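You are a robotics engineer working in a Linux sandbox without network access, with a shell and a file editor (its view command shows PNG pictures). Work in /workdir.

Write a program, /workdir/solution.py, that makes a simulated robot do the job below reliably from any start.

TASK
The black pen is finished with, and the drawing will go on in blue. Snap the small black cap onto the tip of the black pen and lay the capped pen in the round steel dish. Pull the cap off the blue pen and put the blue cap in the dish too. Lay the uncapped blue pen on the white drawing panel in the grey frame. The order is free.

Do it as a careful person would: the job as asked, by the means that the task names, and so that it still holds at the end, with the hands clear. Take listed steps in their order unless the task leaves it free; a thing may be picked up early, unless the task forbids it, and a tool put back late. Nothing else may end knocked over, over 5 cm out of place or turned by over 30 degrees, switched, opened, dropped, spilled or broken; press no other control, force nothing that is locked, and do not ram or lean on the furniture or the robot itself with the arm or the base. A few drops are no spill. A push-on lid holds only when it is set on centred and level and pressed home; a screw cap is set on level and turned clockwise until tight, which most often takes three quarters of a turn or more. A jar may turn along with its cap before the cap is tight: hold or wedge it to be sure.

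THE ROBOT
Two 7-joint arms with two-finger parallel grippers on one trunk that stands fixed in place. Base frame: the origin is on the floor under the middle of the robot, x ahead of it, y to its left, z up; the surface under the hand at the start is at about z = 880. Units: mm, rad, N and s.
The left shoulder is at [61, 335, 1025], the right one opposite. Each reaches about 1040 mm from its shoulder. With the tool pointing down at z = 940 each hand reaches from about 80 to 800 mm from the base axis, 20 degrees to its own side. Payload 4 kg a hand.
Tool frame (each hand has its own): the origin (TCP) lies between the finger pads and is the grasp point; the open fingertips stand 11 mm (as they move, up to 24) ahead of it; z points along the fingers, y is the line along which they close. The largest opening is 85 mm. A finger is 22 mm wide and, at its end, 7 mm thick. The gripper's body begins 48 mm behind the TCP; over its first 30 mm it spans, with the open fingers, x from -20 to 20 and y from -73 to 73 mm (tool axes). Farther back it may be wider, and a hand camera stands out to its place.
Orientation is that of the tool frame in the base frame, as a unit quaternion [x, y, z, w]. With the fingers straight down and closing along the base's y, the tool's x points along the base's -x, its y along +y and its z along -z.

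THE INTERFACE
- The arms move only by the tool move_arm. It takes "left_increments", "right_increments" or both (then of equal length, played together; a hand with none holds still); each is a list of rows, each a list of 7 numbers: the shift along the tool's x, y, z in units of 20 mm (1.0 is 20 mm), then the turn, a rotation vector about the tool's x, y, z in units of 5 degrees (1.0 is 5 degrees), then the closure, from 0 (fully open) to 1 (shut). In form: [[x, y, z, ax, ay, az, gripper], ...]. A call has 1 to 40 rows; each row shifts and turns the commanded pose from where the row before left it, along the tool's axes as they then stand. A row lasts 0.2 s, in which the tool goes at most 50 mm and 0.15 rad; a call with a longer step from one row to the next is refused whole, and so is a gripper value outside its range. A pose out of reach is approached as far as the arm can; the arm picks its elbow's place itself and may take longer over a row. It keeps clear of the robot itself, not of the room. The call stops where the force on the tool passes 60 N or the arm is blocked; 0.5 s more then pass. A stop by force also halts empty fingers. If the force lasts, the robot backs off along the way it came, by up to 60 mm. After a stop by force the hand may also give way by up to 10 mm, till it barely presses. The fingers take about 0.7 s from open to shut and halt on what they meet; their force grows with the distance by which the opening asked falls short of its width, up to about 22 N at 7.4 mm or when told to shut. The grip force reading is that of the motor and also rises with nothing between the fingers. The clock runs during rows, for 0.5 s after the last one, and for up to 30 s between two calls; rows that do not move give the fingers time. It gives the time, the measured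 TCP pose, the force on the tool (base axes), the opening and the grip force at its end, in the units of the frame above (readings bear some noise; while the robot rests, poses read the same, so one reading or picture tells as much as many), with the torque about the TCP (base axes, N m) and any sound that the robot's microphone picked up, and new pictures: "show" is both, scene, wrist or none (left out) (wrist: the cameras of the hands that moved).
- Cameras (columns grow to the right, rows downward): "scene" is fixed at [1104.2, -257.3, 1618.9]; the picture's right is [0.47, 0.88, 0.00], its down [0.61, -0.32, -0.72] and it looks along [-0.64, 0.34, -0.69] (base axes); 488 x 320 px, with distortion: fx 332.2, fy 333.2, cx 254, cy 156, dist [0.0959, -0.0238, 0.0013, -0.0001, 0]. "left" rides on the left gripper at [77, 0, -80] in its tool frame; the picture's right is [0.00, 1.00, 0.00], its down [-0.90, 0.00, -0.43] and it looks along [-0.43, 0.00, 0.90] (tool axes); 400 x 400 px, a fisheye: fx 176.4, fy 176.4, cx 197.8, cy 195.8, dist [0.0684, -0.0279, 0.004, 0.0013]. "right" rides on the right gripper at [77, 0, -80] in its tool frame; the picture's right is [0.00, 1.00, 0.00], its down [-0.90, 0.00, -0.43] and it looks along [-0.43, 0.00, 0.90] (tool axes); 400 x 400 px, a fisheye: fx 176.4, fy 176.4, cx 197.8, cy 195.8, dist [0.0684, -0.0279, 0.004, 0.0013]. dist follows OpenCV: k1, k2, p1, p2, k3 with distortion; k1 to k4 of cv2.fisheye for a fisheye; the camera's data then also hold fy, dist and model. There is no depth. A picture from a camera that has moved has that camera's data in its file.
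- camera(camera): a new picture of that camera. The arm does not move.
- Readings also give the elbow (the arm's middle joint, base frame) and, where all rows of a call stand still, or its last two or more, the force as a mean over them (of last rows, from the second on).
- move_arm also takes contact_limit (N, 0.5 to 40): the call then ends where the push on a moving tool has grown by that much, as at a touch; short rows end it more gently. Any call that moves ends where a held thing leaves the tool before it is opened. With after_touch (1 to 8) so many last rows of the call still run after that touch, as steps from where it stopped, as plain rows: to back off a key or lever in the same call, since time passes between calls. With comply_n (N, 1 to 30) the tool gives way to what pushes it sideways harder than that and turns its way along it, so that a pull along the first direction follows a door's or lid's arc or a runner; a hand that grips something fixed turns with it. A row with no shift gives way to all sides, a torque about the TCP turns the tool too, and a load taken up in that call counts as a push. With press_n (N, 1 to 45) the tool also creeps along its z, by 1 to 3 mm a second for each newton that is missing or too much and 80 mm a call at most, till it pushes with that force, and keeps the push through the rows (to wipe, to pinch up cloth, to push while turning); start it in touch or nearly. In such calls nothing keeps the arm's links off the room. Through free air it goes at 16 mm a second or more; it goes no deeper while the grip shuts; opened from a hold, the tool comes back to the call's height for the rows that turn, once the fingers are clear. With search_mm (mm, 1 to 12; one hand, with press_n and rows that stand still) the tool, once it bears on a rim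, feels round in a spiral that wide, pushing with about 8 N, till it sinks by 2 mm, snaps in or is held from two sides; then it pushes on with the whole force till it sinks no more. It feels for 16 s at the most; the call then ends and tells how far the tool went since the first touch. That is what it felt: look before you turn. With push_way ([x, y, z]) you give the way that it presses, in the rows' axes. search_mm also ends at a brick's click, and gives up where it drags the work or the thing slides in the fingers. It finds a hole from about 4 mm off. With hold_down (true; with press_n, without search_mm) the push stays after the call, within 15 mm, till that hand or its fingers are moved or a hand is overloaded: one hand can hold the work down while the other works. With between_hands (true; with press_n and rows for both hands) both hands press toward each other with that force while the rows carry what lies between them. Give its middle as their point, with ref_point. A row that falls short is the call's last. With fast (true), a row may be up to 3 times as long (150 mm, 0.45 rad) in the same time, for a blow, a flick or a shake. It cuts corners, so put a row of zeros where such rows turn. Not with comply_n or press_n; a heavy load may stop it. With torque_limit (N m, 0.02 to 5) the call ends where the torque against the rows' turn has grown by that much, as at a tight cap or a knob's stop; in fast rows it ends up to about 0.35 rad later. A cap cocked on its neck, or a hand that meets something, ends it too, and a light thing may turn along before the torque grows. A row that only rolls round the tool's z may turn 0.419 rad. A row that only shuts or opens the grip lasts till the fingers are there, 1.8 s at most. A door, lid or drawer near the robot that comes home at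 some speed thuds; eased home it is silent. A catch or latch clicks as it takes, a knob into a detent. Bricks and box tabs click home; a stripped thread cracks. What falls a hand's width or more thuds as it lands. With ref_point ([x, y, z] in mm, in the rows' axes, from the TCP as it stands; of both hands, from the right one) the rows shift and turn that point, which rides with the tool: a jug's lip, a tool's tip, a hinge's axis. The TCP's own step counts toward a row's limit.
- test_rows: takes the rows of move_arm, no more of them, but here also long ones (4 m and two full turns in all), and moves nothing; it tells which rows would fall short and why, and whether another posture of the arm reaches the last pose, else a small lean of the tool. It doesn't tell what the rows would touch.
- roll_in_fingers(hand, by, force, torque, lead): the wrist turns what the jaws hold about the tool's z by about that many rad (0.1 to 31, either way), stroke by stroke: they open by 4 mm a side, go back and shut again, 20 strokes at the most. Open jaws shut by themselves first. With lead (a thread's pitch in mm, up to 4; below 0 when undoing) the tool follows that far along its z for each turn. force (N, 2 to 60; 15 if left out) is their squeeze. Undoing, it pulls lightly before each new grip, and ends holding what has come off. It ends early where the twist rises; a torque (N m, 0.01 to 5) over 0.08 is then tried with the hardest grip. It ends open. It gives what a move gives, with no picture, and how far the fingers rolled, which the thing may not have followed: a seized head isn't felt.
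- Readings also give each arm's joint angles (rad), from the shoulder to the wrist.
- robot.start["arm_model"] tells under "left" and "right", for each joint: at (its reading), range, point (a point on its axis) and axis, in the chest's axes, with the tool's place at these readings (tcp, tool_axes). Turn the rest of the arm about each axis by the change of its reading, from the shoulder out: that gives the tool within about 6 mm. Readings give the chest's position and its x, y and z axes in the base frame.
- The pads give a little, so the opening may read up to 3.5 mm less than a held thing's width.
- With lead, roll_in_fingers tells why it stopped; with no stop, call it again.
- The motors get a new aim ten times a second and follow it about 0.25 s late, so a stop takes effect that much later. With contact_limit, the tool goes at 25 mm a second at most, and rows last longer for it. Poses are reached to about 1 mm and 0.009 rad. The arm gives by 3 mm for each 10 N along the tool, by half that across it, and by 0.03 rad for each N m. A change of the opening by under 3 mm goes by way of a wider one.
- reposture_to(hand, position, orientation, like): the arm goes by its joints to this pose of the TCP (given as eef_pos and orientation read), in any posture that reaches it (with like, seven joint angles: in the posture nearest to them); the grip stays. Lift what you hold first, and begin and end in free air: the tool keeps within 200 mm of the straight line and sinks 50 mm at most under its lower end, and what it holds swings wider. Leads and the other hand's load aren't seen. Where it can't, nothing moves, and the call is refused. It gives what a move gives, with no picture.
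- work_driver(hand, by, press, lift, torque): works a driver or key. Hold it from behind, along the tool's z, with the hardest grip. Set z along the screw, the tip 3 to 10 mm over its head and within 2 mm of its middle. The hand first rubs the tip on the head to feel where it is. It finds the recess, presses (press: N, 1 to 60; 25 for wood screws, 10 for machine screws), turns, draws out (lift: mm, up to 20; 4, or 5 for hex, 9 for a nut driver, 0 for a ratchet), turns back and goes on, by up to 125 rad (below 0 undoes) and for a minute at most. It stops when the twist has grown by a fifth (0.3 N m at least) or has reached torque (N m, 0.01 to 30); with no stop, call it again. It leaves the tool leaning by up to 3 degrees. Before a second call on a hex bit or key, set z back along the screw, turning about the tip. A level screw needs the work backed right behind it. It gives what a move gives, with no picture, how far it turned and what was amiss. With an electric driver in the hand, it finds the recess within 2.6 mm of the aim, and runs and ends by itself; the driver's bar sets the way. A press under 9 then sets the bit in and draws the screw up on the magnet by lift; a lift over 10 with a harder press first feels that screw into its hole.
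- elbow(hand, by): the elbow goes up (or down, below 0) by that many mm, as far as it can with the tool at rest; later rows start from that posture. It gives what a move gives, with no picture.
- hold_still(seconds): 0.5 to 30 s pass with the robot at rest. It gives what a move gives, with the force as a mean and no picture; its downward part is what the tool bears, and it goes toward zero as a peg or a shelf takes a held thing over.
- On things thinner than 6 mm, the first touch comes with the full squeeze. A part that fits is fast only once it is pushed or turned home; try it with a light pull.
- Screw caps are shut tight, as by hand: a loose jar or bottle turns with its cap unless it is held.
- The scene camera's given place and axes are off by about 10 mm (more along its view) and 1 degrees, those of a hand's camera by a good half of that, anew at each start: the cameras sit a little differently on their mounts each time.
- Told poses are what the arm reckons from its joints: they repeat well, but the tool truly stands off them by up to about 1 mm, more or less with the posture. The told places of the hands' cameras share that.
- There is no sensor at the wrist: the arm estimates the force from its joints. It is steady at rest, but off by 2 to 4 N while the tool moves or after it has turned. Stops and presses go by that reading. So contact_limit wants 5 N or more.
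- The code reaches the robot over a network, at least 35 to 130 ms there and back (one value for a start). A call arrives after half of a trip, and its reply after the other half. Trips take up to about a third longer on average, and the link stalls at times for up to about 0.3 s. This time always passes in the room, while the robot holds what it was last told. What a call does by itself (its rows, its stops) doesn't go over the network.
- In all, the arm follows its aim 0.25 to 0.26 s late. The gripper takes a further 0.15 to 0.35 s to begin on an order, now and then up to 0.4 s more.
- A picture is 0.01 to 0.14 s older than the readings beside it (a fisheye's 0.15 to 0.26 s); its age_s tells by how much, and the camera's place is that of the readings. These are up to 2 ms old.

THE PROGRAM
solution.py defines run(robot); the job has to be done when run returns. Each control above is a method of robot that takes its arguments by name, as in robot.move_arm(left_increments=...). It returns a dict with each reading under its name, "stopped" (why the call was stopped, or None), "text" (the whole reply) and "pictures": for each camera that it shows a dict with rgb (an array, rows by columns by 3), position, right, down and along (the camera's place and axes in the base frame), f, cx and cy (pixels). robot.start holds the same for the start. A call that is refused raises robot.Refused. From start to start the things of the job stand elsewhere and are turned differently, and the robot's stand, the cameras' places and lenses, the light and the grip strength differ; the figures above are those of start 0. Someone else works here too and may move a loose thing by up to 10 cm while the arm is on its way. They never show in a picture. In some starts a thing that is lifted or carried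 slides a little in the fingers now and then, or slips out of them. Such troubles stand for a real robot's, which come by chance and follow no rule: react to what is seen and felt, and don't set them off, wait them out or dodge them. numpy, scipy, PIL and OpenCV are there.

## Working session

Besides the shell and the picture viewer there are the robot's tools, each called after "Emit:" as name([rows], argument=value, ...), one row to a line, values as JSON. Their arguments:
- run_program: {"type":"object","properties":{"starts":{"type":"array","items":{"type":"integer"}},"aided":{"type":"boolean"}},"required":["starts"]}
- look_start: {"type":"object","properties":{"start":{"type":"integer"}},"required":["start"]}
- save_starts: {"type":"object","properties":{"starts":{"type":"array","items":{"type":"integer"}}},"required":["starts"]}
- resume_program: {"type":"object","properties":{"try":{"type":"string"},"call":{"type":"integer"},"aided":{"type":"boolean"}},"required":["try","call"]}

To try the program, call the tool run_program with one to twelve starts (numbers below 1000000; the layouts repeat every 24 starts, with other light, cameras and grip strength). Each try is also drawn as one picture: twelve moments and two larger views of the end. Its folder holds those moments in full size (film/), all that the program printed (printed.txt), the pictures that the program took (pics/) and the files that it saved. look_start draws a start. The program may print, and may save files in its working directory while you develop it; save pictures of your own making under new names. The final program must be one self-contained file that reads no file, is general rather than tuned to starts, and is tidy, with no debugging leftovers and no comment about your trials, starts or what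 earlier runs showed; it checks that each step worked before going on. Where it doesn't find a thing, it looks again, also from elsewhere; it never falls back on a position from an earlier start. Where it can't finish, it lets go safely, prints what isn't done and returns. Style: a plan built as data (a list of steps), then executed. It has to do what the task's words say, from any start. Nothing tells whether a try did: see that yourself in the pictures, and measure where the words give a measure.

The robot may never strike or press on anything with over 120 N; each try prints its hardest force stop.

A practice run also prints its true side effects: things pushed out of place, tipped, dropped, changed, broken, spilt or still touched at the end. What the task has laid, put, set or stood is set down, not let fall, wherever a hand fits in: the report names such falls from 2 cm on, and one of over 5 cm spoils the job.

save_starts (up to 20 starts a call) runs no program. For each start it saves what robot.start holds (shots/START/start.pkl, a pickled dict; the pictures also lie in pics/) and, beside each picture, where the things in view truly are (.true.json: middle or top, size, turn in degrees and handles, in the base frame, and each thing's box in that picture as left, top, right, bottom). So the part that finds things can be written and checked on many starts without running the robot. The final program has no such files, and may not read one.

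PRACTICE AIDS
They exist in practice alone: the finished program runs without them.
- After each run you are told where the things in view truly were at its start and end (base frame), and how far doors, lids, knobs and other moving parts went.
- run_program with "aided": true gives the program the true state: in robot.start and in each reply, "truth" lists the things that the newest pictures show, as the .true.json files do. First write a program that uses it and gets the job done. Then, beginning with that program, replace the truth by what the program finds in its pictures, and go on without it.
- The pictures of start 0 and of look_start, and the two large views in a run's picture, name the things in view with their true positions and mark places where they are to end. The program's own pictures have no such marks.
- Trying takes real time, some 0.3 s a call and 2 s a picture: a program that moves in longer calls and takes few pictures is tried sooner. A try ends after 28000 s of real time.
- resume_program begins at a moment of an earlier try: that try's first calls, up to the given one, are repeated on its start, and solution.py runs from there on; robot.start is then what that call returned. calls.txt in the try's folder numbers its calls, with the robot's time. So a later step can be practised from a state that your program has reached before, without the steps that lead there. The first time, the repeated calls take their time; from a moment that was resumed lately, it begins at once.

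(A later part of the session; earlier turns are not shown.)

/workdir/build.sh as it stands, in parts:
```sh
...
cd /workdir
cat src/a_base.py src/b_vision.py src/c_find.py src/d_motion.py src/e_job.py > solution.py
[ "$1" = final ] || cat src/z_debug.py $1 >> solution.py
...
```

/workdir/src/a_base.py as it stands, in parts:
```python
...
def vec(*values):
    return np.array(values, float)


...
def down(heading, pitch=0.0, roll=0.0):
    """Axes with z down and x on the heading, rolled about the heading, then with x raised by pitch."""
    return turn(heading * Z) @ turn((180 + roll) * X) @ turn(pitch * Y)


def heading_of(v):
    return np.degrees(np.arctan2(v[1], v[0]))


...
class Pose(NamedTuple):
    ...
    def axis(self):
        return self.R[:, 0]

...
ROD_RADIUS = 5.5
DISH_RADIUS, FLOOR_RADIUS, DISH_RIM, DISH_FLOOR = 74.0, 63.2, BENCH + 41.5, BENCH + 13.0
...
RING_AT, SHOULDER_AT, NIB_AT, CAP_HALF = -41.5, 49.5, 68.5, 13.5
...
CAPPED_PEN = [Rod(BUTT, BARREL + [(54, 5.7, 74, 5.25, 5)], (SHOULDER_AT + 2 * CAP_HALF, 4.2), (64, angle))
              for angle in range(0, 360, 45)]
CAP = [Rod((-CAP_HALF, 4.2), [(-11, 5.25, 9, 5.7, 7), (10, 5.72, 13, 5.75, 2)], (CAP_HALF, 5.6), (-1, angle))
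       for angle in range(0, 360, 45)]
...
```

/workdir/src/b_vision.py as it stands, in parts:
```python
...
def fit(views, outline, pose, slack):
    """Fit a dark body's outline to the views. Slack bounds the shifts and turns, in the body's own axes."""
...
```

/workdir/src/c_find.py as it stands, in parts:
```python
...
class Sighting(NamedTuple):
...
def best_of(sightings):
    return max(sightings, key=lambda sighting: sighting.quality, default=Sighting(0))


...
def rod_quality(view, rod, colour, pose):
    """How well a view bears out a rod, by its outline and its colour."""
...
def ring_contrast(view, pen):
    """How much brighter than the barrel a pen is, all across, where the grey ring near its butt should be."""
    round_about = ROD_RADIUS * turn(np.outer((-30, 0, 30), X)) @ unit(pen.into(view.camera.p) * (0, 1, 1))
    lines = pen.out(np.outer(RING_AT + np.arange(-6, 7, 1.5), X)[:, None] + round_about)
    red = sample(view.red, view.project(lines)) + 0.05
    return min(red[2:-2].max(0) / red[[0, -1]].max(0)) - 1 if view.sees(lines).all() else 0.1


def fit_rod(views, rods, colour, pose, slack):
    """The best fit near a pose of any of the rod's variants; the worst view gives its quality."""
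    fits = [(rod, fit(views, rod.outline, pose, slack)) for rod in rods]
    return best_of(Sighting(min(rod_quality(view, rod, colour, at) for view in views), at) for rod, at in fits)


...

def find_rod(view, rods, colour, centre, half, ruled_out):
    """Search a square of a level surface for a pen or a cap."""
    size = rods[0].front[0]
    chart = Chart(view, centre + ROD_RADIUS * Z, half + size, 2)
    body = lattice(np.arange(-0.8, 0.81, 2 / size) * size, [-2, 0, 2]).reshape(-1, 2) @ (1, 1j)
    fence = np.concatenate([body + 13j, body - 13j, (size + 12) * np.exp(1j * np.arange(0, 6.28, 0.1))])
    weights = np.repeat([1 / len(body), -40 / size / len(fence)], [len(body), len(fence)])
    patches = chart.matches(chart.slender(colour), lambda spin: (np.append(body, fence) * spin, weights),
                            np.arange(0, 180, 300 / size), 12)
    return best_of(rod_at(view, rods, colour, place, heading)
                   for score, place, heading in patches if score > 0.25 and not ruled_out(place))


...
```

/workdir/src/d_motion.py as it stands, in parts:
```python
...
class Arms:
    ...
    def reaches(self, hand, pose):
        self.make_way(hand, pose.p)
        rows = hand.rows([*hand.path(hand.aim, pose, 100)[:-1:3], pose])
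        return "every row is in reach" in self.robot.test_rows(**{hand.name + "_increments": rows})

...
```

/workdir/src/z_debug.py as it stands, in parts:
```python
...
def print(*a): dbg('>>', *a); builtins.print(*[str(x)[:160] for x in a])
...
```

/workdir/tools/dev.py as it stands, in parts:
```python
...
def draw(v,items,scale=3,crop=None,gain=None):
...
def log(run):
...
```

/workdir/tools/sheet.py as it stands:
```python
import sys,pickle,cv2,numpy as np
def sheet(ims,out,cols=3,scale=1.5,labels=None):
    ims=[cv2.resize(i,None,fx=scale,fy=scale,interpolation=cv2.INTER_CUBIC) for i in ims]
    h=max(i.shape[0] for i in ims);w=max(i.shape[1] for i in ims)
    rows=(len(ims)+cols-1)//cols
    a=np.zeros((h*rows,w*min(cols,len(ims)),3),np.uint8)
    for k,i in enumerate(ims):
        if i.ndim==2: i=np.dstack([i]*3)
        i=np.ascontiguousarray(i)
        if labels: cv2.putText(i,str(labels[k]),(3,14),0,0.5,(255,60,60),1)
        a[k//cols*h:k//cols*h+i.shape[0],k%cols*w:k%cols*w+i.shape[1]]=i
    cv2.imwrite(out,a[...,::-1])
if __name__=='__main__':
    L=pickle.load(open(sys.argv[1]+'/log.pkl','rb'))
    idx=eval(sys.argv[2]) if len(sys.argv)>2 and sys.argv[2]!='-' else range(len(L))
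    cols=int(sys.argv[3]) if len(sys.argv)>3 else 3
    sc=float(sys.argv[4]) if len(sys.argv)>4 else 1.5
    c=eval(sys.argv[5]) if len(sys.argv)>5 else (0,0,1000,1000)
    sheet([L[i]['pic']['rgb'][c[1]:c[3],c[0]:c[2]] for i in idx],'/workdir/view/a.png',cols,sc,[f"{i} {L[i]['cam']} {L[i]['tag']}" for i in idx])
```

```bash
cd /workdir && sed -n 1,420p src/e_job.py
```

```text
# ---------------------------------------------------------------------------- the job

MEETING_HEIGHT = BENCH + 54
RIGHT_SHOULDER = vec(61, -335, 1025)

# Poses of a rod in the tool frame: across upright fingers, across slanting ones, and a cap taken standing.
UPRIGHT = Pose(vec(0, 0, 19.3))
SLANTED = Pose(vec(-7.1, 0, 20.9), turn(-35 * Y))
ENDWISE = Pose(vec(0, 0, 24), turn(-70 * Y))

LOOKOUTS = [(name, Pose(vec(x, y, BENCH + height), down(heading, pitch))) for name, x, y, height, heading, pitch in [
    ("left", 400, 270, 210, 0, 8),
    ("right", 400, -110, 210, 0, 5),
    ("right", 600, -60, 150, 25, 35),
    ("left", 380, 430, 210, 0, 10),
    ("left", 400, 80, 190, 0, 10),
    ("right", 400, -380, 190, 0, 10),
    ("right", 600, -280, 170, 0, 25),
    ("right", 300, -110, 170, 0, 0),
    ("left", 300, 200, 170, 0, 0),
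    ("right", 680, 40, 170, 30, 30)]]


class Job(Arms):
    def __init__(self, robot):
        self.black_pen, self.black_cap = Thing("black pen", "black", BARE_PEN), Thing("black cap", "black", CAP)
        self.blue_pen, self.blue_cap = Thing("blue pen", "blue", CAPPED_PEN), Thing("blue cap", "blue", CAP)
        self.dish, self.panel = Thing("dish", finder=find_dish), Thing("drawing panel", finder=find_panel)
        super().__init__(robot, [self.black_pen, self.black_cap, self.blue_pen, self.blue_cap, self.dish])
        self.work_places = None
        self.inspected = False

    # ------------------------------------------------------------------------ looking

    def calibrate(self, hand):
        pictures = [self.robot.start["pictures"][hand.name]]
        for lookout in (pose for name, pose in LOOKOUTS if name == hand.name):
            self.travel(hand, lookout)
            pictures.append(self.picture(hand))
            mount = calibrated_mount(pictures)
            if max(agreement(View(each, mount), gripper_outline, Pose(CAMERA_MOUNT.p)) for each in pictures) > 0.7:
                hand.mount = mount
                return
        raise Setback("the fingers could not be made out")

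    def spot(self, thing, view, centre, half):
        """Search a view for a thing within half of a point, note its pose, and tell whether it was found."""
        if thing.finder:
            sighting, needed = thing.finder(view, centre, half), 0.55
        else:
            others = [each.body() for each in self.obstacles if each.rods and each.pose and each is not thing]

            def ruled_out(place):
                return any(length((points - place)[:, :2]).min() < 9 for points in others + thing.false_leads)

            areas = [(vec(*centre[:2], BENCH), half)]
            if self.dish.pose and length((self.dish.pose.p - centre)[:2]) < half + DISH_RADIUS:
                areas.append((self.dish.pose.p + (0 if thing.rods is CAP else 17) * Z, 50))
            sighting = best_of(find_rod(view, thing.rods, thing.colour, *area, ruled_out) for area in areas)
            needed = 0.68
        thing.pose = sighting.pose if sighting.quality > needed else None
        if thing.pose:
            thing.last_place = thing.pose.p
        return bool(thing.pose)

    def sweep(self, things, lookouts):
        """Look from one place after another until all the things are found."""
        for name, lookout in lookouts:
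            hand, missing = getattr(self, name), [thing for thing in things if not thing.pose]
            if missing and self.reaches(hand, lookout):
                self.travel(hand, lookout)
                view = self.view(hand)
                for thing in missing:
                    self.spot(thing, view, view.camera.p, 1.1 * (view.camera.p[2] - BENCH))

    def survey(self):
        loose = [self.black_pen, self.blue_pen, self.black_cap]
        self.sweep(loose, LOOKOUTS[1:])
        self.sweep([self.dish], LOOKOUTS)
        self.sweep([self.panel], LOOKOUTS[2:])
        distances = [thing.pose.p[0] for thing in loose if thing.pose]
        if not distances:
            raise Setback("no pen is in sight")
        ahead = np.clip(np.mean(distances) - 55, 380, 480)
        self.work_places = [vec(ahead, y, 0) for y in (-90, -130, -50, -170, -210)]

    def find(self, hand, thing):
        """Make sure that a thing's place is known: look where it last was, then from ever farther lookouts."""
        if thing.pose:
            return
        lookouts = LOOKOUTS
        if thing.last_place is not None:
            above = Pose(vec(*thing.last_place[:2], BENCH + 150) - 50 * X, down(0, 10))
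            lookouts = [(hand.name, above)] + sorted(LOOKOUTS, key=lambda lookout: (
                bool(getattr(self, lookout[0]).load), length(lookout[1].p - above.p)))
        self.sweep([thing], lookouts)
        if not thing.pose:
            thing.false_leads = []
            raise Setback(f"the {thing.name} is not in sight")

    def home_in(self, hand, thing, vantage):
        """Look at a thing from close by until it is seen where it was expected. Returns that view."""
        for _ in range(6):
            self.find(hand, thing)
            self.travel(hand, vantage())
            expected, view = thing.pose, self.view(hand)
            if not self.spot(thing, view, expected.p, 120):
                thing.false_leads.append(expected.p[None])
            elif length(thing.pose.p - expected.p) < 15 and abs(thing.pose.axis @ expected.axis) > 0.9:
                return view
        raise Setback(f"the {thing.name} was not seen twice in one place")

    def measure_load(self, hand, watcher):
        """Find, with the watcher's camera, how a rod sits in the fingers. One that is not made out is set down."""
        thing, views = hand.load, [self.view(watcher, show_loads=True)]
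        snug = fit_rod(views, thing.rods, thing.colour, hand.held, (12, 1.2, 3, 0.1, 3, 1))
        loose = fit_rod(views, thing.rods, thing.colour, hand.held, (25, 1.2, 10, 0.1, 30, 1))
        sighting = loose if loose.quality > snug.quality + 0.1 else snug
        if sighting.quality < 0.5:
            self.set_down(hand)
            raise Setback(f"the {thing.name} was not made out in the fingers")
        grasp = hand.aim.inverse() @ sighting.pose
        hand.grasp = Pose(grasp.p * (1, 0, 1), turn(-heading_of(grasp.axis[::2]) * Y))

    def is_in_place(self, thing):
        if thing is self.blue_pen:
            return bool(thing.rods is BARE_PEN and self.panel.pose
                        and (abs(self.panel.pose.into(thing.body())[:, :2]) < PANEL_HALF).all())
        if thing is self.black_cap or thing.rods is BARE_PEN or not self.dish.pose:
            return False
        leeway = FLOOR_RADIUS if thing.rods is CAP else FLOOR_RADIUS / 2
        return length((thing.pose.p - self.dish.pose.p)[:2]) < leeway and thing.pose.p[2] < DISH_RIM + 2

    def confirm(self, hand, thing):
        """See whether a thing that was laid down rests in its place."""
        view, expected = self.view(hand), thing.pose
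        sighting = fit_rod([view], thing.rods, thing.colour, expected, (14, 14, 3, 0.1, 3, 10))
        if sighting.quality > 0.6:
            thing.pose = sighting.pose
        else:
            self.spot(thing, view, expected.p, 120)
        thing.in_place = bool(thing.pose) and self.is_in_place(thing)
        if not thing.in_place:
            raise Setback(f"the {thing.name} is not seen in its place")

    # ------------------------------------------------------------------------ picking up

    def choose_grasp(self, hand, thing):
        """The rod's frame as it will be held, the grasp and the opening: the first with room and in reach."""
        place, axis = thing.pose.p, thing.pose.axis
        if abs(axis[2]) > 0.9:
            ways = [(Pose(place, down(-hand.side * heading, -90)), ENDWISE) for heading in (90, 60, 120, 30, 0)]
        else:
            tilt = np.degrees(np.arcsin(axis[2]))
            frame = Pose(place, down(heading_of(axis), tilt if abs(tilt) > 3 else 0))
            ways = [(frame, grasp @ Pose(offset * X))
                    for grasp in ((SLANTED, UPRIGHT) if hand is self.right else (UPRIGHT,))
                    for offset in ((4,) if thing.rods is CAP else (0, 15, -12, 30, 45))]
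        options = [(frame, grasp, opening) for frame, grasp in ways for opening in (28, 19)]
        options.sort(key=lambda way: -min(4, self.clearance(way[0] @ way[1].inverse(), way[2], ignore=thing)))
        for frame, grasp, opening in options:
            if self.reaches(hand, frame @ grasp.inverse()):
                return frame, grasp, opening
        thing.false_leads.append(place[None])
        thing.pose = None
        raise Setback(f"what looks like the {thing.name} is out of reach")

    def turn_to_mouth(self, hand, cap):
        """Look at both ends of a lying cap, and turn its noted pose so that x points to the open one."""
        heading = wrapped(2 * heading_of(cap.pose.axis) + 180) / 2
        brightness = []
        for sign in (1, -1):
            eye = cap.pose.p + 115 * sign * cap.pose.axis + 125 * Z
            self.travel(hand, Pose(eye, down(heading)) @ Pose(40 * X - hand.mount.p))
            view = self.view(hand)
            seen = fit_rod([view], CAP, cap.colour, cap.pose, (5, 5, 0.5, 0.1, 0.1, 3)).pose
            brightness.append(end_brightness(view, seen, sign))
        if brightness[0] > brightness[1]:
            cap.pose = cap.pose @ Pose(np.zeros(3), turn(180 * Z))

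    def pick_up(self, hand, thing):
        def hover(height):
            frame, grasp, _ = self.choose_grasp(hand, thing)
            return self.raised_free(hand, (frame @ grasp.inverse()).moved(height * Z))

        self.set_down(hand)
        self.open_to(hand, 28)
        views = [self.home_in(hand, thing, partial(hover, 55))]
        if self.is_in_place(thing):
            thing.in_place = True
            return
        lying = abs(thing.pose.axis[2]) < 0.9
        if lying and thing is self.black_cap:
            self.turn_to_mouth(hand, thing)
        self.travel(hand, hover(24))
        views.append(self.view(hand))
        slack = (8, 8, 6, 0.1, 3, 6) if lying else (1, 8, 8, 0.1, 0.1, 0.1)
        sighting = fit_rod(views, thing.rods, thing.colour, thing.pose, slack)
        if sighting.quality < 0.6:
            raise Setback(f"the {thing.name} is no longer where it was seen")
        thing.pose = sighting.pose
        frame, grasp, opening = self.choose_grasp(hand, thing)
        tool = frame @ grasp.inverse()
        self.open_to(hand, opening)
        self.move(hand, Pose(vec(*tool.p[:2], hand.aim.p[2]), tool.R), step=10)
        if self.feel(hand, tool.moved(-9 * Z) if abs(frame.axis[2]) < 0.1 else tool, 6):
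            self.shift(hand, 1.2 * Z)
        try:
            if hand.aim.p[2] > tool.p[2] + 7:
                raise Setback(f"the fingers met something above the {thing.name}")
            self.shut_on(hand, thing, grasp)
        finally:
            self.shift(hand, 35 * Z, step=10)
        if thing.rods is not CAP:
            self.measure_load(hand, hand)
        if hand is self.right and np.allclose(grasp.R, UPRIGHT.R):
            self.set_down(hand)
            raise Setback(f"the {thing.name} had to be laid down another way round first")

    # ------------------------------------------------------------------------ laying down

    def lay(self, hand, rest, tolerance=16):
        """Lower the load to a resting pose until it touches, let go and rise."""
        tool = hand.holding_at(rest)
        self.travel(hand, self.raised_free(hand, tool.moved((tolerance + 6) * Z)))
        if not self.feel(hand, tool.moved(-14 * Z), 5) or hand.aim.p[2] > tool.p[2] + tolerance:
            self.shift(hand, 40 * Z, step=10)
            raise Setback(f"the {hand.load.name} did not touch down at the height expected")
        self.shift(hand, 0.8 * Z)
        hand.unload().pose = hand.held
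        self.open_to(hand, 24)
        self.shift(hand, 70 * Z, step=10)

    def set_down(self, hand):
        """Lay whatever a hand holds on a free place of the bench."""
        if hand.load:
            tilt = -25 if hand.grasp.axis[2] > 0.85 else 0
            rests = [Pose(place + vec(ahead, 0, BENCH + ROD_RADIUS), down(-30 * hand.side, tilt))
                     for ahead in (0, -50, 50) for place in self.work_places]
            self.lay(hand, max(rests, key=lambda rest: min(25, self.clearance(
                hand.holding_at(rest), 28, hand.load, hand.grasp))), tolerance=40)

    def over_dish(self, hand, rest):
        """Bring the load over the dish, looking where that now is. Rest gives the load's pose for the dish's."""
        def vantage():
            tool = hand.holding_at(rest(self.dish.pose.p))
            above = Pose(vec(*tool.p[:2], DISH_RIM + FINGERTIP + 10), down(heading_of(tool.axis)))
            return self.raised_free(hand, above @ Pose(-14 * X))

        self.home_in(hand, self.dish, vantage)

    def lay_pen_in_dish(self, hand, pen):
        def rest(middle):
            """The capped pen is longer than the dish is wide: its cap goes on the floor, its butt on the rim."""
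            return Pose(middle + vec(0, 5 - FLOOR_RADIUS, ROD_RADIUS), down(-90, -13)) @ Pose(-pen.rods[0].front[0] * X)

        self.over_dish(hand, rest)
        self.measure_load(hand, hand)
        self.lay(hand, rest(self.dish.pose.p))
        self.confirm(hand, pen)

    def lay_cap_in_dish(self, hand, cap):
        def rest(middle):
            spots = [Pose(middle + 34 * sign * towards(heading) + ROD_RADIUS * Z, down(heading) @ hand.grasp.R)
                     for heading in (0, -45, 45, -90) for sign in (-1, 1)]
            return max(spots, key=lambda spot: min(6, self.clearance(hand.holding_at(spot), 24, cap, hand.grasp)))

        self.over_dish(hand, rest)
        self.lay(hand, rest(self.dish.pose.p))
        self.confirm(hand, cap)

    def lay_pen_on_panel(self, hand, pen):
        def rest(offset):
            middle = self.panel.pose
            return Pose(middle.out(offset * X) + ROD_RADIUS * Z, down(heading_of(middle.p - RIGHT_SHOULDER)))

        def room(pose):
            spine = pose.out(pen.rods[0].spine)
            to_clutter = length(clutter[:, None] - spine).min(initial=np.inf)
            return min(to_clutter - 30, PANEL_HALF[0] - abs(self.panel.pose.into(spine)[:, 0]).max())

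        view = self.home_in(hand, self.panel, lambda: hand.holding_at(rest(-30) @ Pose(vec(-140, 0, -36))))
        clutter = clutter_on(view, self.panel.pose)
        for pose in sorted(map(rest, range(-70, 71, 10)), key=room, reverse=True):
            if room(pose) > 0 and self.reaches(hand, hand.holding_at(pose).moved(-14 * Z)):
                break
        else:
            raise Setback("no free place on the panel is in reach")
        self.travel(hand, hand.holding_at(pose.moved(30 * Z)))
        self.measure_load(hand, hand)
        self.lay(hand, pose)
        self.confirm(hand, pen)

    # ------------------------------------------------------------------------ working with both hands

    def meeting_place(self, offsets):
        """A place to bring two rods end to end; offsets are the tools' poses about it."""
        places = [place + MEETING_HEIGHT * Z for place in self.work_places]
        return max(places, key=lambda place: sum(min(20, self.clearance(tool.moved(place), 35)) for tool in offsets))

    def looks_capped(self, hand, view):
        capped, bare = (fit_rod([view], rods, hand.load.colour, hand.held, (15, 2, 4, 0.1, 6, 1.5)).quality
                        for rods in (CAPPED_PEN, BARE_PEN))
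        return capped > bare

    def snap_cap_on(self, holder, pusher):
        pen, cap = holder.load, pusher.load
        pen_frame = Pose(SHOULDER_AT * Y, down(-90, 0, 45))
        cap_frame = Pose(-CAP_HALF * Y, down(90, 0, 45))
        seat = self.meeting_place([holder.holding_at(pen_frame), pusher.holding_at(cap_frame)]) + 19 * Y

        def pusher_at(depth):
            return pusher.holding_at(cap_frame.moved(seat + depth * Y))

        self.glide(pusher, pusher_at(-60))
        for depth in (-42, -30, -30, -30):
            self.glide(holder, holder.holding_at(pen_frame.moved(seat)))
            self.move(pusher, pusher_at(depth), step=10)
            self.measure_load(holder, pusher)
            self.measure_load(pusher, holder)
            if depth > -40 and length(pusher.held.into(holder.held.out(NIB_AT * X))[1:]) < 1.5:
                break
        self.move(holder, holder.holding_at(pen_frame.moved(seat)))
        self.move(pusher, pusher_at(-23), step=5)
        if self.feel(pusher, pusher_at(-5), 7) and pusher.held.out(CAP_HALF * X)[1] < seat[1] - 12:
            self.move(pusher, pusher_at(-50), step=10)
            self.set_down(pusher)
            raise Setback("the tip did not go into the cap")
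        self.sounds = ""
        for depth in range(14, 35, 4):
            self.move(pusher, pusher_at(depth), step=2, give=30)
            if "snap" in self.sounds:
                break
        self.shift(pusher, 3 * Y, step=2, give=30)
        self.move(pusher, pusher_at(2), step=4, give=30)
        if "snap" not in self.sounds or "pop" in self.sounds.split("snap")[-1]:
            self.move(pusher, pusher_at(-50), step=3)
            raise Setback("the cap did not snap on")
        pusher.unload()
        pen.rods = CAPPED_PEN
        self.open_to(pusher, 35)
        self.shift(pusher, -60 * Y)
        if not self.looks_capped(holder, self.view(holder, show_loads=True)):
            pen.rods = BARE_PEN
            raise Setback(f"the {cap.name} is not on the pen")

    def pull_cap_off(self, holder, puller, cap):
        pen = holder.load
        pen_frame = Pose(-pen.rods[0].front[0] * Y, down(90, 0, 45))
        cap_frame, grasp = Pose(-CAP_HALF * Y, down(-90, 0, 45)), Pose(vec(6, 0, 18.5))
        self.set_down(puller)
        end = self.meeting_place([holder.holding_at(pen_frame), cap_frame @ grasp.inverse()])
        tool = cap_frame.moved(end) @ grasp.inverse()
        self.travel(holder, holder.holding_at(pen_frame.moved(end)))
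        self.open_to(puller, 35)
        self.glide(puller, tool.moved(130 * Y))
        self.glide(puller, tool.moved(45 * Y))
        for _ in range(3):
            self.measure_load(holder, puller)
            off = length(holder.held.out(CAP_ON_PEN.p) - cap_frame.p - end)
            self.move(holder, holder.holding_at(pen_frame.moved(end)), step=10)
            if off < 4:
                break
        try:
            self.move(puller, tool, step=8)
            self.shut_on(puller, cap, grasp)
            pen.rods = BARE_PEN
        finally:
            self.move(puller, tool.moved(55 * Y), step=3)
        if self.looks_capped(holder, self.view(puller, show_loads=True)):
            pen.rods = CAPPED_PEN
            puller.unload()
            raise Setback("the cap is still on the pen")

    # ------------------------------------------------------------------------ ending

    def inspect(self):
        """Look once more at all that was laid down."""
        for hand, things in ((self.left, (self.black_pen, self.blue_cap)), (self.right, (self.blue_pen,))):
            for thing in (thing for thing in things if thing.in_place):
                pitch = 35 * (hand is self.right)
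                self.travel(hand, Pose(thing.pose.p + 70 * Z, down(pitch, pitch)) @ Pose(-FINGERTIP * Z))
                self.confirm(hand, thing)
        self.inspected = True

    def withdraw(self, hand):
        self.set_down(hand)
        self.travel(hand, hand.home)


# ---------------------------------------------------------------------------- the plan

TRIES = 6


class Step(NamedTuple):
    """Giving up on a step gives up all the steps whose part begins with its own."""
    part: str
    name: str
    action: Callable
    done: Callable


def make_plan(job):
    left, right = job.hands
    black_pen, black_cap, blue_pen, blue_cap = job.black_pen, job.black_cap, job.blue_pen, job.blue_cap
    return [
        Step("", "calibrate the left camera", partial(job.calibrate, left), lambda: left.mount),
        Step("", "calibrate the right camera", partial(job.calibrate, right), lambda: right.mount),
        Step("", "look over the bench", job.survey, lambda: job.work_places),
        Step("black", "pick up the black cap", partial(job.pick_up, right, black_cap),
             lambda: right.load is black_cap or black_pen.rods is CAPPED_PEN),
        Step("black", "pick up the black pen", partial(job.pick_up, left, black_pen),
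             lambda: left.load is black_pen or black_pen.in_place),
        Step("black", "snap the black cap onto the black pen", partial(job.snap_cap_on, left, right),
             lambda: black_pen.rods is CAPPED_PEN),
        Step("black", "lay the black pen in the dish", partial(job.lay_pen_in_dish, left, black_pen),
             lambda: black_pen.in_place),
```

```bash
cd /workdir && sed -n 420,470p src/e_job.py; cat src/z_debug.py; cat tools/dev.py tools/mkinject.py tools/brief.sh tools/show.py; ls runs | tail -15
```

```text
             lambda: black_pen.in_place),
        Step("blue", "pick up the blue pen", partial(job.pick_up, right, blue_pen),
             lambda: right.load is blue_pen or blue_pen.in_place),
        Step("blue", "pull the cap off the blue pen", partial(job.pull_cap_off, right, left, blue_cap),
             lambda: blue_pen.rods is BARE_PEN),
        Step("blue cap", "pick up the blue cap", partial(job.pick_up, left, blue_cap),
             lambda: left.load is blue_cap or blue_cap.in_place),
        Step("blue cap", "lay the blue cap in the dish", partial(job.lay_cap_in_dish, left, blue_cap),
             lambda: blue_cap.in_place),
        Step("blue pen", "lay the blue pen on the drawing panel", partial(job.lay_pen_on_panel, right, blue_pen),
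             lambda: blue_pen.in_place),
        Step("end", "check that all lies in its place", job.inspect, lambda: job.inspected)]


def attempt(job, name, action):
    try:
        action()
    except (Setback, job.robot.Refused) as setback:
        print(f"{name}: {setback}")


def clear_hands(job):
    for hand in job.hands:
        attempt(job, f"withdraw the {hand.name} hand", partial(job.withdraw, hand))


def execute(job, plan):
    """Always take the first step still to do, so that a setback leads back to the steps that it undid."""
    tries, given_up = Counter(), ()
    while step := next((step for step in plan if not step.part.startswith(given_up) and not step.done()), None):
        tries[step.name] += 1
        if tries[step.name] > TRIES:
            given_up += (step.part,)
            clear_hands(job)
        else:
            attempt(job, step.name, step.action)


def run(robot):
    job = Job(robot)
    plan = make_plan(job)
    execute(job, plan)
    clear_hands(job)
    undone = [step.name for step in plan if not step.done()]
    print("Not done: " + "; ".join(undone) if undone else "The job is done.")


# ===== development wrapper =====
import builtins, pickle, traceback, time as _time, sys as _sys
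np.set_printoptions(precision=1, suppress=True, linewidth=200)
_f = open('out.txt', 'w'); _jf = open('joints.txt', 'w'); _log = open('log.pkl', 'wb'); _st = dict(n=0, step='', truth=None, count=Counter())
def dbg(*a): builtins.print(*a, file=_f, flush=True)
def print(*a): dbg('>>', *a); builtins.print(*[str(x)[:160] for x in a])
def _ps(p): return 'None' if p is None else '%s h%.1f t%.1f' % (p.p, heading_of(p.axis), np.degrees(np.arcsin(np.clip(p.axis[2], -1, 1))))
_attempt = attempt
def attempt(job, name, action):
    _st['step'] = name; dbg('==', name, 't%.0f' % job.reading['time'], 'call', _st.get('calls'), '[([', *[(np.array(job.reading[h + '_joint angles']), job.reading[h + '_elbow']) for h in ('left', 'right')]); _attempt(job, name, action)
_view = Arms.view
def _v(s, hand, show_loads=False):
    v = _view(s, hand, show_loads); v.n = _st['n']; _st['n'] += 1
    pickle.dump(dict(step=_st['step'], cam=hand.name, pic=v.picture, camera=tuple(v.camera), blockers=[(tuple(a), b) for a, b in v.blockers], truth=_st['truth'],
                     held={h.name: (h.load.name, tuple(h.held)) for h in s.hands if h.load}, tools={h.name: tuple(h.aim) for h in s.hands}), _log); _log.flush()
    tr = [(t['centre'], t['yaw'], t['tilt']) for t in _st['truth'] or [] if t['name'] in ('pen', 'pen cap') and t['size'][0] < 20]
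    dbg(' view', v.n, hand.name, hand.aim.p, 'call', _st.get('calls'), str(tr).replace('.0', '') if tr else '')
    return v
Arms.view = _v
def _wrap(name):
    f = globals()[name]
    def g(*a, **k):
        _st['depth'] = _st.get('depth', 0) + 1; r = f(*a, **k); _st['depth'] -= 1
        if not _st['depth']:
            dbg('   ', name, *(['%.2f' % r.quality, _ps(r.pose)] if isinstance(r, Sighting) else [r if np.ndim(r) == 0 else len(r)]))
        return r
    globals()[name] = g
for _n in ('find_rod', 'fit_rod', 'find_dish', 'find_panel', 'end_brightness', 'clutter_on'): _wrap(_n)
_ml = Job.measure_load
def _m(s, hand, views):
    g = hand.grasp; _ml(s, hand, views); d = g.inverse() @ hand.grasp
    dbg('    grasp', hand.name, _ps(hand.grasp), 'change', d.p, Rotation.from_matrix(d.R).as_rotvec(degrees=True))
Job.measure_load = _m
_note = Arms.note
def _no(s, r):
    _note(s, r)
    builtins.print(repr([_st['step'], r['time']] + [[r[h + k] for k in ('_eef_pos', '_orientation', '_joint angles', '_elbow', '_force')] for h in ('left', 'right')]), file=_jf, flush=True)
    ex = {k: v for k, v in r.items() if not k.startswith(('left_', 'right_', 'chest', 'left joints', 'right joints')) and k not in ('text', 'time', 'pictures', 'truth', 'stopped')}
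    if r['stopped'] or ex or _sys._getframe(2).f_code.co_name == 'open_to' or _sys._getframe(2).f_locals.get('give', 0) > 10:
        dbg('  t%.0f' % r['time'], *[(r[h + '_eef_pos'], r[h + '_force'], r[h + '_gripper_width']) for h in ('left', 'right')], 'TOUCH' if 'as much as' in (r['stopped'] or '') else r['stopped'] or '', {k[:22]: str(v)[:130] for k, v in ex.items() if 'as much as' not in str(v)} or '')
Arms.note = _no
class _Spy:
    def __init__(s, r): s.r = r; s.start = r.start; s.Refused = r.Refused
    def __getattr__(s, k):
        def g(**a):
            out = getattr(s.r, k)(**a); _st['calls'] = _st.get('calls', 0) + 1
            if k == 'test_rows' and 'every row is in reach' not in out['text']: dbg('  test:', out['text'][:300])
            if k == 'camera': _st['truth'] = out.get('truth')
            return out
        return g
_run = run
def run(robot):
    t = _time.process_time()
    try: _run(_Spy(robot))
    except Exception: dbg(traceback.format_exc()); builtins.print(traceback.format_exc()[-700:])
    dbg('cpu %.0f' % (_time.process_time() - t), 'calls', _st['calls'], 'views', _st['n'])
import sys,pickle,glob,time
sys.path.insert(0,'/workdir/tools')
exec(''.join(open(f).read() for f in sorted(glob.glob('/workdir/src/[a-d]_*.py'))))
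from sheet import sheet
np.set_printoptions(precision=2,suppress=True,linewidth=200)
OLD=[1,2,3,4,5,6,7,8,9,12,15,21]
_S,_MS=pickle.load(open('/workdir/grip.pkl','rb'))
def oldmount(s,h):
    return Pose(*pickle.load(open('/workdir/mounts.pkl','rb'))[s,h])
_L={}
def oldlog(s):
    if s not in _L: _L[s]=pickle.load(open(f'/workdir/runs/011_start{s}/log.pkl','rb'))
    return _L[s]
def toolpose(r,h): return Pose(vec(*r[h+'_eef_pos']),Rotation.from_quat(r[h+'_orientation']).as_matrix())
def oldview(s,tag,cam,k=0):
    l=[l for l in oldlog(s) if l['tag']==tag and l['cam']==cam]
    if len(l)<=k: return None
    l=l[k];r=l['read']
    v=View(l['pic'],toolpose(r,cam)@oldmount(s,cam),[(toolpose(r,h),hand_boxes(r[h+'_gripper_width'])[:-1 if h==cam else None]) for h in ('left','right')])
    v.l=l;v.tool={h:toolpose(r,h) for h in ('left','right')}
    return v
def draw(v,items,scale=3,crop=None,gain=None):
    im=np.clip(np.dstack([v.red,v.green,v.blue])*.8,0,1)**(gain or .7)*255
    im=cv2.resize(im.astype(np.uint8),None,fx=scale,fy=scale,interpolation=cv2.INTER_CUBIC);al=[]
    for outline,pose in items:
        pcs=visible_pieces(v,outline,pose);px,n=traced(v,pose.out(pcs));off,good=edges_near(v,px,n,2.5);al.append(v.project(pose.out(outline(pose.into(v.camera.p)))).reshape(-1,2))
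        for p,q,o,g in zip(px,n,off,good):
            a=(p+.5)*scale-.5
            cv2.line(im,tuple(np.round(a).astype(int)),tuple(np.round(a+q*4).astype(int)),(0,255,0) if g and abs(o)<1 else (255,0,0),1)
    if crop:
        al=np.concatenate(al);c=((al.max(0)+al.min(0))/2*scale).astype(int);w,h=(np.array(crop)*scale//2).astype(int)
        im=np.pad(im,((h,h),(w,w),(0,0)))[max(c[1],0):max(c[1],0)+2*h,max(c[0],0):max(c[0],0)+2*w]
    return im
def log(run):
    out=[]
    with open(glob.glob(f'/workdir/runs/{run}/log.pkl')[-1],'rb') as f:
        while True:
            try: l=pickle.load(f)
            except EOFError: return out
            v=View(l['pic'],Pose(*l['camera']),[(Pose(*a),b) for a,b in l['blockers']]);v.l=l;v.step=l['step'];v.cam=l['cam'];v.n=len(out)
            v.held={h:Pose(*p) for h,(n,p) in l['held'].items()};v.tool={h:Pose(*p) for h,p in l['tools'].items()}
            out.append(v)
import sys,pickle,subprocess
F=eval(sys.argv[1]);K={}
for s in F:
    d=pickle.load(open(f'/workdir/shots/{s}/start.pkl','rb'));K[s]=list(d['left_eef_pos'])+list(d['right_eef_pos'])
open('/workdir/extra.py','w').write(open('/workdir/tools/inject.py').read().replace('__KEYS__',repr(K)).replace('__FAULTS__',repr(F)))
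subprocess.run(['/workdir/build.sh','extra.py'])
#!/bin/bash
# brief.sh RUN [from-pattern] [to-pattern]
sed -n "/${2:-==}/,/${3:-^cpu}/p" /workdir/runs/$1/out.txt | sed 's/ \[(\[.*//; s/  */ /g; s/\.[0-9]\([], ]\)/\1/g' | cut -c1-170
exec(open('/workdir/tools/dev.py').read())
L=log(sys.argv[1]);idx=eval(sys.argv[2]);c=eval(sys.argv[5]) if len(sys.argv)>5 else (0,0,400,400)
sheet([L[i].picture['rgb'][c[1]:c[3],c[0]:c[2]] for i in idx],'/workdir/view/a.png',int(sys.argv[3]),float(sys.argv[4]),[f'{i} {L[i].cam} {L[i].step[:22]}' for i in idx])
016_start2
016_start5
016_start7
016_start9
017_start13
017_start9
018_start13
018_start9
019_start9
020_start1
020_start12
020_start21
020_start23
020_start6
020_start9
```

```bash
cd /workdir && cp -r src src_bak_021 && python3 - <<'E'
import re
p='src/c_find.py';s=open(p).read()
old=s[s.index('def fit_rod('):s.index('def find_rod(')]
new='''def fit_rod(views, rods, colour, pose, slack, wider_slack=None):
    """The best fit near a pose of any of the rod's variants; the worst view gives its quality."""
    fits = [(rod, fit(views, rod.outline, pose, slack)) for rod in rods]
    best = best_of(Sighting(min(rod_quality(view, rod, colour, at) for view in views), at) for rod, at in fits)
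    if wider_slack and best.quality < 0.9:
        loose = fit_rod(views, rods, colour, pose, wider_slack)
        if loose.quality > best.quality + 0.1:
            return loose
    return best


def rod_at(view, rods, colour, place, heading):
    """The best reading of a slender patch: a pen or cap that lies either way round, or a cap that stands."""
    ways = [Pose(place, down(heading + flip)) for flip in (0, 180)]
    if rods is not CAP:
        lying = [fit_rod([view], rods[:1], colour, way, (14, 8, 7, 0.1, 3, 6), (20, 8, 10, 0.1, 16, 6)) for way in ways]
        return best_of(Sighting(quality * np.interp(ring_contrast(view, pose), (0, 0.2), (0.75, 1)), pose)
                       for quality, pose in lying)
    lying = best_of(fit_rod([view], rods[:1], colour, way, (14, 8, 1.35, 0.1, 3, 30)) for way in ways)
    upright = Pose(place + (CAP_HALF - ROD_RADIUS) * Z, down(90, -90))
    standing = fit_rod([view], rods, colour, upright, (1, 16, 16, 0.1, 0.1, 0.1))
    # A standing cap looks just like one that happens to lie along the line of sight.
    return standing if standing.quality > min(0.87, lying.quality) else lying


'''
s=s.replace(old,new);open(p,'w').write(s)
p='src/e_job.py';s=open(p).read()
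s=s.replace('''        snug = fit_rod(views, thing.rods, thing.colour, hand.held, (12, 1.2, 3, 0.1, 3, 1))
        loose = fit_rod(views, thing.rods, thing.colour, hand.held, (25, 1.2, 10, 0.1, 30, 1))
        sighting = loose if loose.quality > snug.quality + 0.1 else snug
''','''        snug, loose = (12, 1.2, 3, 0.1, 3, 1), (25, 1.2, 10, 0.1, 30, 1)
        sighting = fit_rod(views, thing.rods, thing.colour, hand.held, snug, loose)
''')
open(p,'w').write(s)
p='src/d_motion.py';s=open(p).read()
s=s.replace('''self.robot.test_rows(**{hand.name + "_increments": rows})''','''self.robot.test_rows(**{hand.name + "_increments": rows})["text"]''')
open(p,'w').write(s)
E
tools/brief.sh 020_start1 'lay the black pen' 'pick up the blue pen' | head -60
cat > /tmp/t1.py <<'E'
exec(open('/workdir/tools/dev.py').read())
L=log('020_start1')
for i in range(14,21):
    v=L[i]
    print(i,v.step,v.cam,[(t['name'],t.get('centre'),t.get('yaw'),t.get('tilt')) for t in v.l['truth'] or [] if 'pen' in t['name'] or 'dish' in t['name'] or 'bowl' in t['name']])
E
python3 /tmp/t1.py; grep -h "every row" -r runs/01*/calls.txt | head -2; grep -h "test:" runs/0*/out.txt | cut -c1-330 | sort | uniq | head -5
```

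```text
start 1 [['lay the black pen', 'left', 2, 0.97]] /workdir/runs/020_start1
== calibrate the left camera t0 call None
== calibrate the right camera t8 call 3
== look over the bench t20 call 6
 view 0 right [ 400 -109 1089] call 10
 find_rod 0.95 [459 100 885] h-0 t0.1
 find_rod 0.92 [ 458 -148 880] h-0 t-0.0
 find_rod 0.91 [400 -27 893] h133 t-90.0
 view 1 left [ 399 269 1089] call 14
 find_dish 0.73 [309 218 893. ] h-0 t0.0
 view 2 right [ 599 -59 1029] call 18
 find_panel 0.75 [701 177 885. ] h90 t0.0
== pick up the black cap t38 call 18
 t40 ([399, 269, 1089], [0, -4, 0], 85.3) ([600, -59, 1030], [0, 0, -1], 28.4) 
 view 3 right [400 -20 970] call 23
 find_rod 0.89 [399 -28 893] h-129 t-90.0
 view 4 right [399 -20 940] call 27
 fit_rod 0.88 [399 -28 893] h-130 t-90.0
 t55 ([399, 269, 1089], [-0, -3, 0], 85.3) ([400, -20, 915], [-0, 0, 1], 11.6) 
== pick up the black pen t57 call 32
 t58 ([399, 269, 1089], [-0, -4, -0], 28.4) ([400, -21, 950], [-0, 0, -1], 11.6) 
 view 5 left [460 100 960] call 38
 find_rod 0.87 [459 99 885] h-0 t-0.1
 find_rod 0.46 [412 146 913] h100 t-0.4
 view 6 left [459 100 929] call 42
 fit_rod 0.88 [459 99 886. ] h-0 t-0.3
 t75 ([459, 99, 903], [-1, 1, -0], 28.4) ([410, -179, 941], [-1, 0, -1], 11.6) TOUCH 
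 t78 ([460, 99, 905], [-0, -0, -1], 10.8) ([410, -179, 941], [-1, -0, -1], 11.6) 
 view 7 left [459 99 940. ] call 51
 fit_rod 0.97 [459. 99 920] h0 t-0.3
 fit_rod 0.98 [459 99 921. ] h0 t-0.2
 grasp left [-0 -0. 19] h0 t0 change [-0 0. -0] [ 0. -0 0. ]
== snap the black cap onto the black pen t81 call 51
 view 8 right [ 389 -189. 939] call 56
 fit_rod 0.76 [384 -59 933] h-90 t-0.0
 fit_rod 0.47 [385 -50 932] h-89 t-0.2
 grasp left [-2 -0. 19] h0 t0 change [-1 0. 0] [0. 0 0. ]
 view 9 left [370 -61 947] call 58
 fit_rod 0.94 [ 383 -167 934. ] h89 t0.3
 fit_rod 0.94 [ 383 -167. 934. ] h89 t0.5
 grasp right [-0 -0. 23] h0 t69 change [-0 0. 0] [0. 0 0. ]
 view 10 right [ 391. -176 939] call 62
 fit_rod 0.77 [384 -62 934] h-90 t-0.5
 fit_rod 0.77 [384 -62 934] h-90 t-0.5
 grasp left [-2 -0. 19] h0 t0 change [ 0 0. -0] [ 0. -0. 0.]
 view 11 left [370 -64 947] call 64
 fit_rod 0.97 [ 385 -154 933] h90 t-0.3
 fit_rod 0.98 [ 385 -154 934. ] h90 t-0.5
 grasp right [-0. -0. 23] h0 t70 change [ 0 0. -0] [ 0. -0 0. ]
 t107 ([372, -55, 946], [-4, 14, -1], 10.8) ([392, -139, 938], [2, -11, -0], 11.6) {'heard': 'snap'}
 t108 ([372, -54, 946], [-3, 16, -0], 10.8) ([393, -137, 938], [2, -14, -1], 11.6) 
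 t110 ([370, -62, 947], [-2, 4, -1], 10.8) ([390, -145, 939], [1, -0, -0], 11.6) 
 t111 ([370, -63, 947], [-2, 3, -0], 10.8) ([389, -144, 939], [0, 1, 0], 34.9) 
 view 12 left [370 -63 947] call 74
 fit_rod 0.97 [384 -61. 933] h-90 t0.4
 fit_rod 0.56 [384 -57 933. ] h-91 t0.4
== lay the black pen in the dish t114 call 74
 view 13 left [309 242 954] call 78
 find_dish 0.68 [306 216 893. ] h0 t-0.0
 view 14 left [309 242 954] call 80
14 lay the black pen in the dish left [('pen', [309.0, 244.0, 935.0], -179.0, 89), ('steel parts dish', [306.0, 217.0, 901.0], -108.0, 0), ('pen', [458.0, -150.0, 886.0], -90.0, 90), ('pen cap', [308.0, 181.0, 935.0], -180.0, 89), ('pen cap', [521.0, -151.0, 885.0], -90.0, 90), ('pen', [709.0, 267.0, 894.0], 107.0, 94)]
15 pick up the black pen left [('pen', [310.0, 237.0, 916.0], 174.0, 103), ('steel parts dish', [306.0, 217.0, 901.0], -108.0, 0), ('pen', [458.0, -150.0, 886.0], -90.0, 90), ('pen cap', [308.0, 176.0, 902.0], -176.0, 103), ('pen cap', [521.0, -151.0, 885.0], -90.0, 90)]
16 pick up the black pen left [('pen', [310.0, 237.0, 916.0], 174.0, 103), ('steel parts dish', [306.0, 217.0, 901.0], -108.0, 0), ('pen', [458.0, -150.0, 886.0], -90.0, 90), ('pen cap', [308.0, 176.0, 902.0], -176.0, 103), ('pen cap', [521.0, -151.0, 885.0], -90.0, 90)]
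17 pick up the black pen left [('pen', [310.0, 237.0, 916.0], 174.0, 103), ('steel parts dish', [306.0, 217.0, 901.0], -108.0, 0), ('pen', [458.0, -150.0, 886.0], -90.0, 90), ('pen cap', [521.0, -151.0, 885.0], -90.0, 90), ('pen cap', [308.0, 176.0, 902.0], -176.0, 103), ('pen', [709.0, 267.0, 894.0], 107.0, 94)]
18 pick up the black pen left [('pen', [310.0, 237.0, 916.0], 174.0, 103), ('steel parts dish', [306.0, 217.0, 901.0], -108.0, 0), ('pen', [458.0, -150.0, 886.0], -90.0, 90), ('pen cap', [308.0, 176.0, 902.0], -176.0, 103), ('pen cap', [521.0, -151.0, 885.0], -90.0, 90), ('pen', [709.0, 267.0, 894.0], 107.0, 94)]
19 pick up the black pen left [('pen', [310.0, 237.0, 916.0], 174.0, 103), ('steel parts dish', [306.0, 217.0, 901.0], -108.0, 0), ('pen', [458.0, -150.0, 886.0], -90.0, 90), ('pen cap', [308.0, 176.0, 902.0], -176.0, 103), ('pen cap', [521.0, -151.0, 885.0], -90.0, 90)]
20 pick up the black pen left [('pen', [310.0, 237.0, 916.0], 174.0, 103), ('steel parts dish', [306.0, 217.0, 901.0], -108.0, 0), ('pen', [458.0, -150.0, 886.0], -90.0, 90), ('pen cap', [308.0, 176.0, 902.0], -176.0, 103), ('pen cap', [521.0, -151.0, 885.0], -90.0, 90)]
    if k == 'test_rows' and 'every row is in reach' not in out: dbg('  test:', out[:400])
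```

```bash
cd /workdir && grep -rh "in reach" runs/*/printed.txt runs/*/out.txt 2>/dev/null | cut -c1-400 | sort | uniq -c | sort -rn | head -8; ls runs/020_start1; grep -m3 test_rows runs/020_start1/calls.txt | cut -c1-300
cat > /tmp/t1.py <<'E'
exec(open('/workdir/tools/dev.py').read())
L=log('020_start1')
def ps(p): return '%s h%.1f t%.1f'%(p.p,heading_of(p.axis),np.degrees(np.arcsin(p.axis[2])))
for i in range(15,23):
    v=L[i];t=time.process_time()
    s=find_rod(v,CAPPED_PEN,'black',vec(306,216,DISH_FLOOR+17),50,lambda p:False)
    print(i,'%.2f'%s.quality,s.pose and ps(s.pose),'%.1f'%(time.process_time()-t))
E
python3 /tmp/t1.py
```

```text
      2   File "solution.py", line 605, in reaches
      2     return "every row is in reach" in self.robot.test_rows(**{hand.name + "_increments": rows})
      2     if k == 'test_rows' and 'every row is in reach' not in out: dbg('  test:', out[:400])
      1 {'stopped': None, 'text': 'every row is in reach', 'every row is in reach': '', 'truth': [{'name': 'pen', 'centre': [559.0, 99.0, 885.0], 'size': [11.0, 11.0, 137.0], 'yaw': -90.0, 'tilt': 90, 'foot_top_z': [877.0, 893.0]}, {'name': 'steel parts dish', 'centre': [477.0, 511.0, 901.0], 'size': [150.0, 146.0, 42.0], 'yaw': 174.0, 'tilt': 0, 'foot_top_z': [880.0, 922.0]}, {'name': 'pen', 'centre': [5
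calls.txt
film
film.png
joints.txt
log.pkl
out.txt
pics
printed.txt
solution.py
7 23.3 s test_rows
11 31.2 s test_rows
15 34.2 s test_rows
15 0.68 [310.9  235.62 910.01] h89.5 t0.0 1.1
16 0.63 [310.95 243.26 917.  ] h-87.2 t-0.4 1.3
17 0.78 [312.29 238.43 916.56] h97.4 t-0.2 0.6
18 0.90 [310.13 237.61 914.52] h-91.0 t-12.9 2.0
19 0.70 [310.96 235.6  909.51] h89.9 t0.2 1.2
20 0.60 [311.15 243.31 917.02] h-87.3 t-0.5 0.9
21 0.79 [312.24 238.78 916.54] h97.3 t-0.2 0.6
22 0.61 [310.65 236.23 909.57] h88.9 t0.8 2.2
```

```bash
cd /workdir && cat > /tmp/t1.py <<'E'
exec(open('/workdir/tools/dev.py').read())
L=log('020_start1')
def ps(p): return '%s h%.1f t%.1f'%(p.p,heading_of(p.axis),np.degrees(np.arcsin(p.axis[2])))
ims=[]
for i in range(15,19):
    v=L[i];t=time.process_time()
    T=Pose(vec(310,237,916),down(-92,-13))
    s=fit_rod([v],CAPPED_PEN[:1],'black',T,(3,3,3,.1,2,2))
    print(i,v.camera.p,'%.2f'%s.quality,s.pose and ps(s.pose),'ring %.2f'%ring_contrast(v,s.pose))
    for fl in (0,180):
      for sl in ((14, 8, 7, 0.1, 3, 6), (20, 8, 10, 0.1, 16, 6),(20, 8, 10, 0.1, 24, 6)):
        q=fit_rod([v],CAPPED_PEN[:1],'black',Pose(vec(311,238,915.5),down(-90+fl)),sl)
        print('    ','%.2f'%q.quality,ps(q.pose),'ring %.2f'%ring_contrast(v,q.pose))
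    ims.append(draw(v,[(CAPPED_PEN[0].outline,s.pose)],3,(220,160)))
sheet(ims,'/workdir/view/a.png',2,1,['']*4)
E
python3 /tmp/t1.py
```

```text
15 [ 317.24  232.13 1111.34] 0.91 [311.08 237.98 915.01] h-91.0 t-13.5 ring 0.61
     0.89 [310.95 243.65 909.9 ] h-90.7 t-0.1 ring -0.49
     0.88 [310.94 241.81 910.02] h-90.7 t-4.7 ring 0.02
     0.88 [310.93 240.61 910.88] h-90.9 t-7.5 ring 0.42
     0.90 [310.91 235.7  910.04] h89.5 t-0.1 ring -0.02
     0.90 [310.9  235.95 909.94] h89.5 t-0.8 ring -0.02
     0.90 [310.91 236.42 910.27] h89.5 t-2.0 ring -0.02
16 [ 371.8   197.45 1119.45] 0.82 [310.53 238.6  914.45] h-91.1 t-13.6 ring 0.63
     0.84 [310.9  243.29 916.85] h-87.2 t-0.5 ring -0.44
     0.81 [310.52 242.68 915.36] h-87.9 t-2.9 ring -0.26
     0.81 [310.44 242.51 915.03] h-88.1 t-3.5 ring -0.18
     0.81 [311.33 235.31 916.73] h92.8 t0.3 ring -0.16
     0.80 [311.04 234.96 915.66] h92.4 t1.7 ring -0.16
     0.82 [310.98 234.89 915.45] h92.4 t2.0 ring -0.16
17 [ 463.06  266.28 1168.53] 0.90 [311.15 238.04 914.99] h-91.4 t-13.6 ring 0.52
     0.89 [310.58 245.36 915.11] h-83.7 t-1.1 ring -0.01
     0.92 [311.02 242.07 915.37] h-88.0 t-8.4 ring -0.42
     0.92 [309.89 235.6  912.41] h-92.5 t-15.6 ring 0.62
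     0.89 [311.6  237.6  915.37] h96.5 t0.9 ring 0.10
     0.93 [311.84 234.78 915.17] h92.6 t7.6 ring 0.10
     0.89 [311.92 234.09 915.1 ] h91.8 t8.8 ring 0.10
18 [ 305.89  311.39 1061.22] 0.90 [310.08 237.74 915.56] h-91.0 t-13.3 ring 0.81
     0.70 [309.63 236.5  923.75] h-91.8 t1.7 ring 0.67
     0.90 [310.14 237.56 914.33] h-91.0 t-12.8 ring 0.77
     0.90 [310.11 237.75 915.22] h-91.0 t-13.3 ring 0.80
     0.77 [309.31 228.53 924.35] h88.3 t-1.5 ring -0.12
     0.86 [309.81 228.79 916.88] h88.8 t7.6 ring -0.15
     0.92 [309.99 229.97 913.76] h89.1 t13.3 ring -0.10
```

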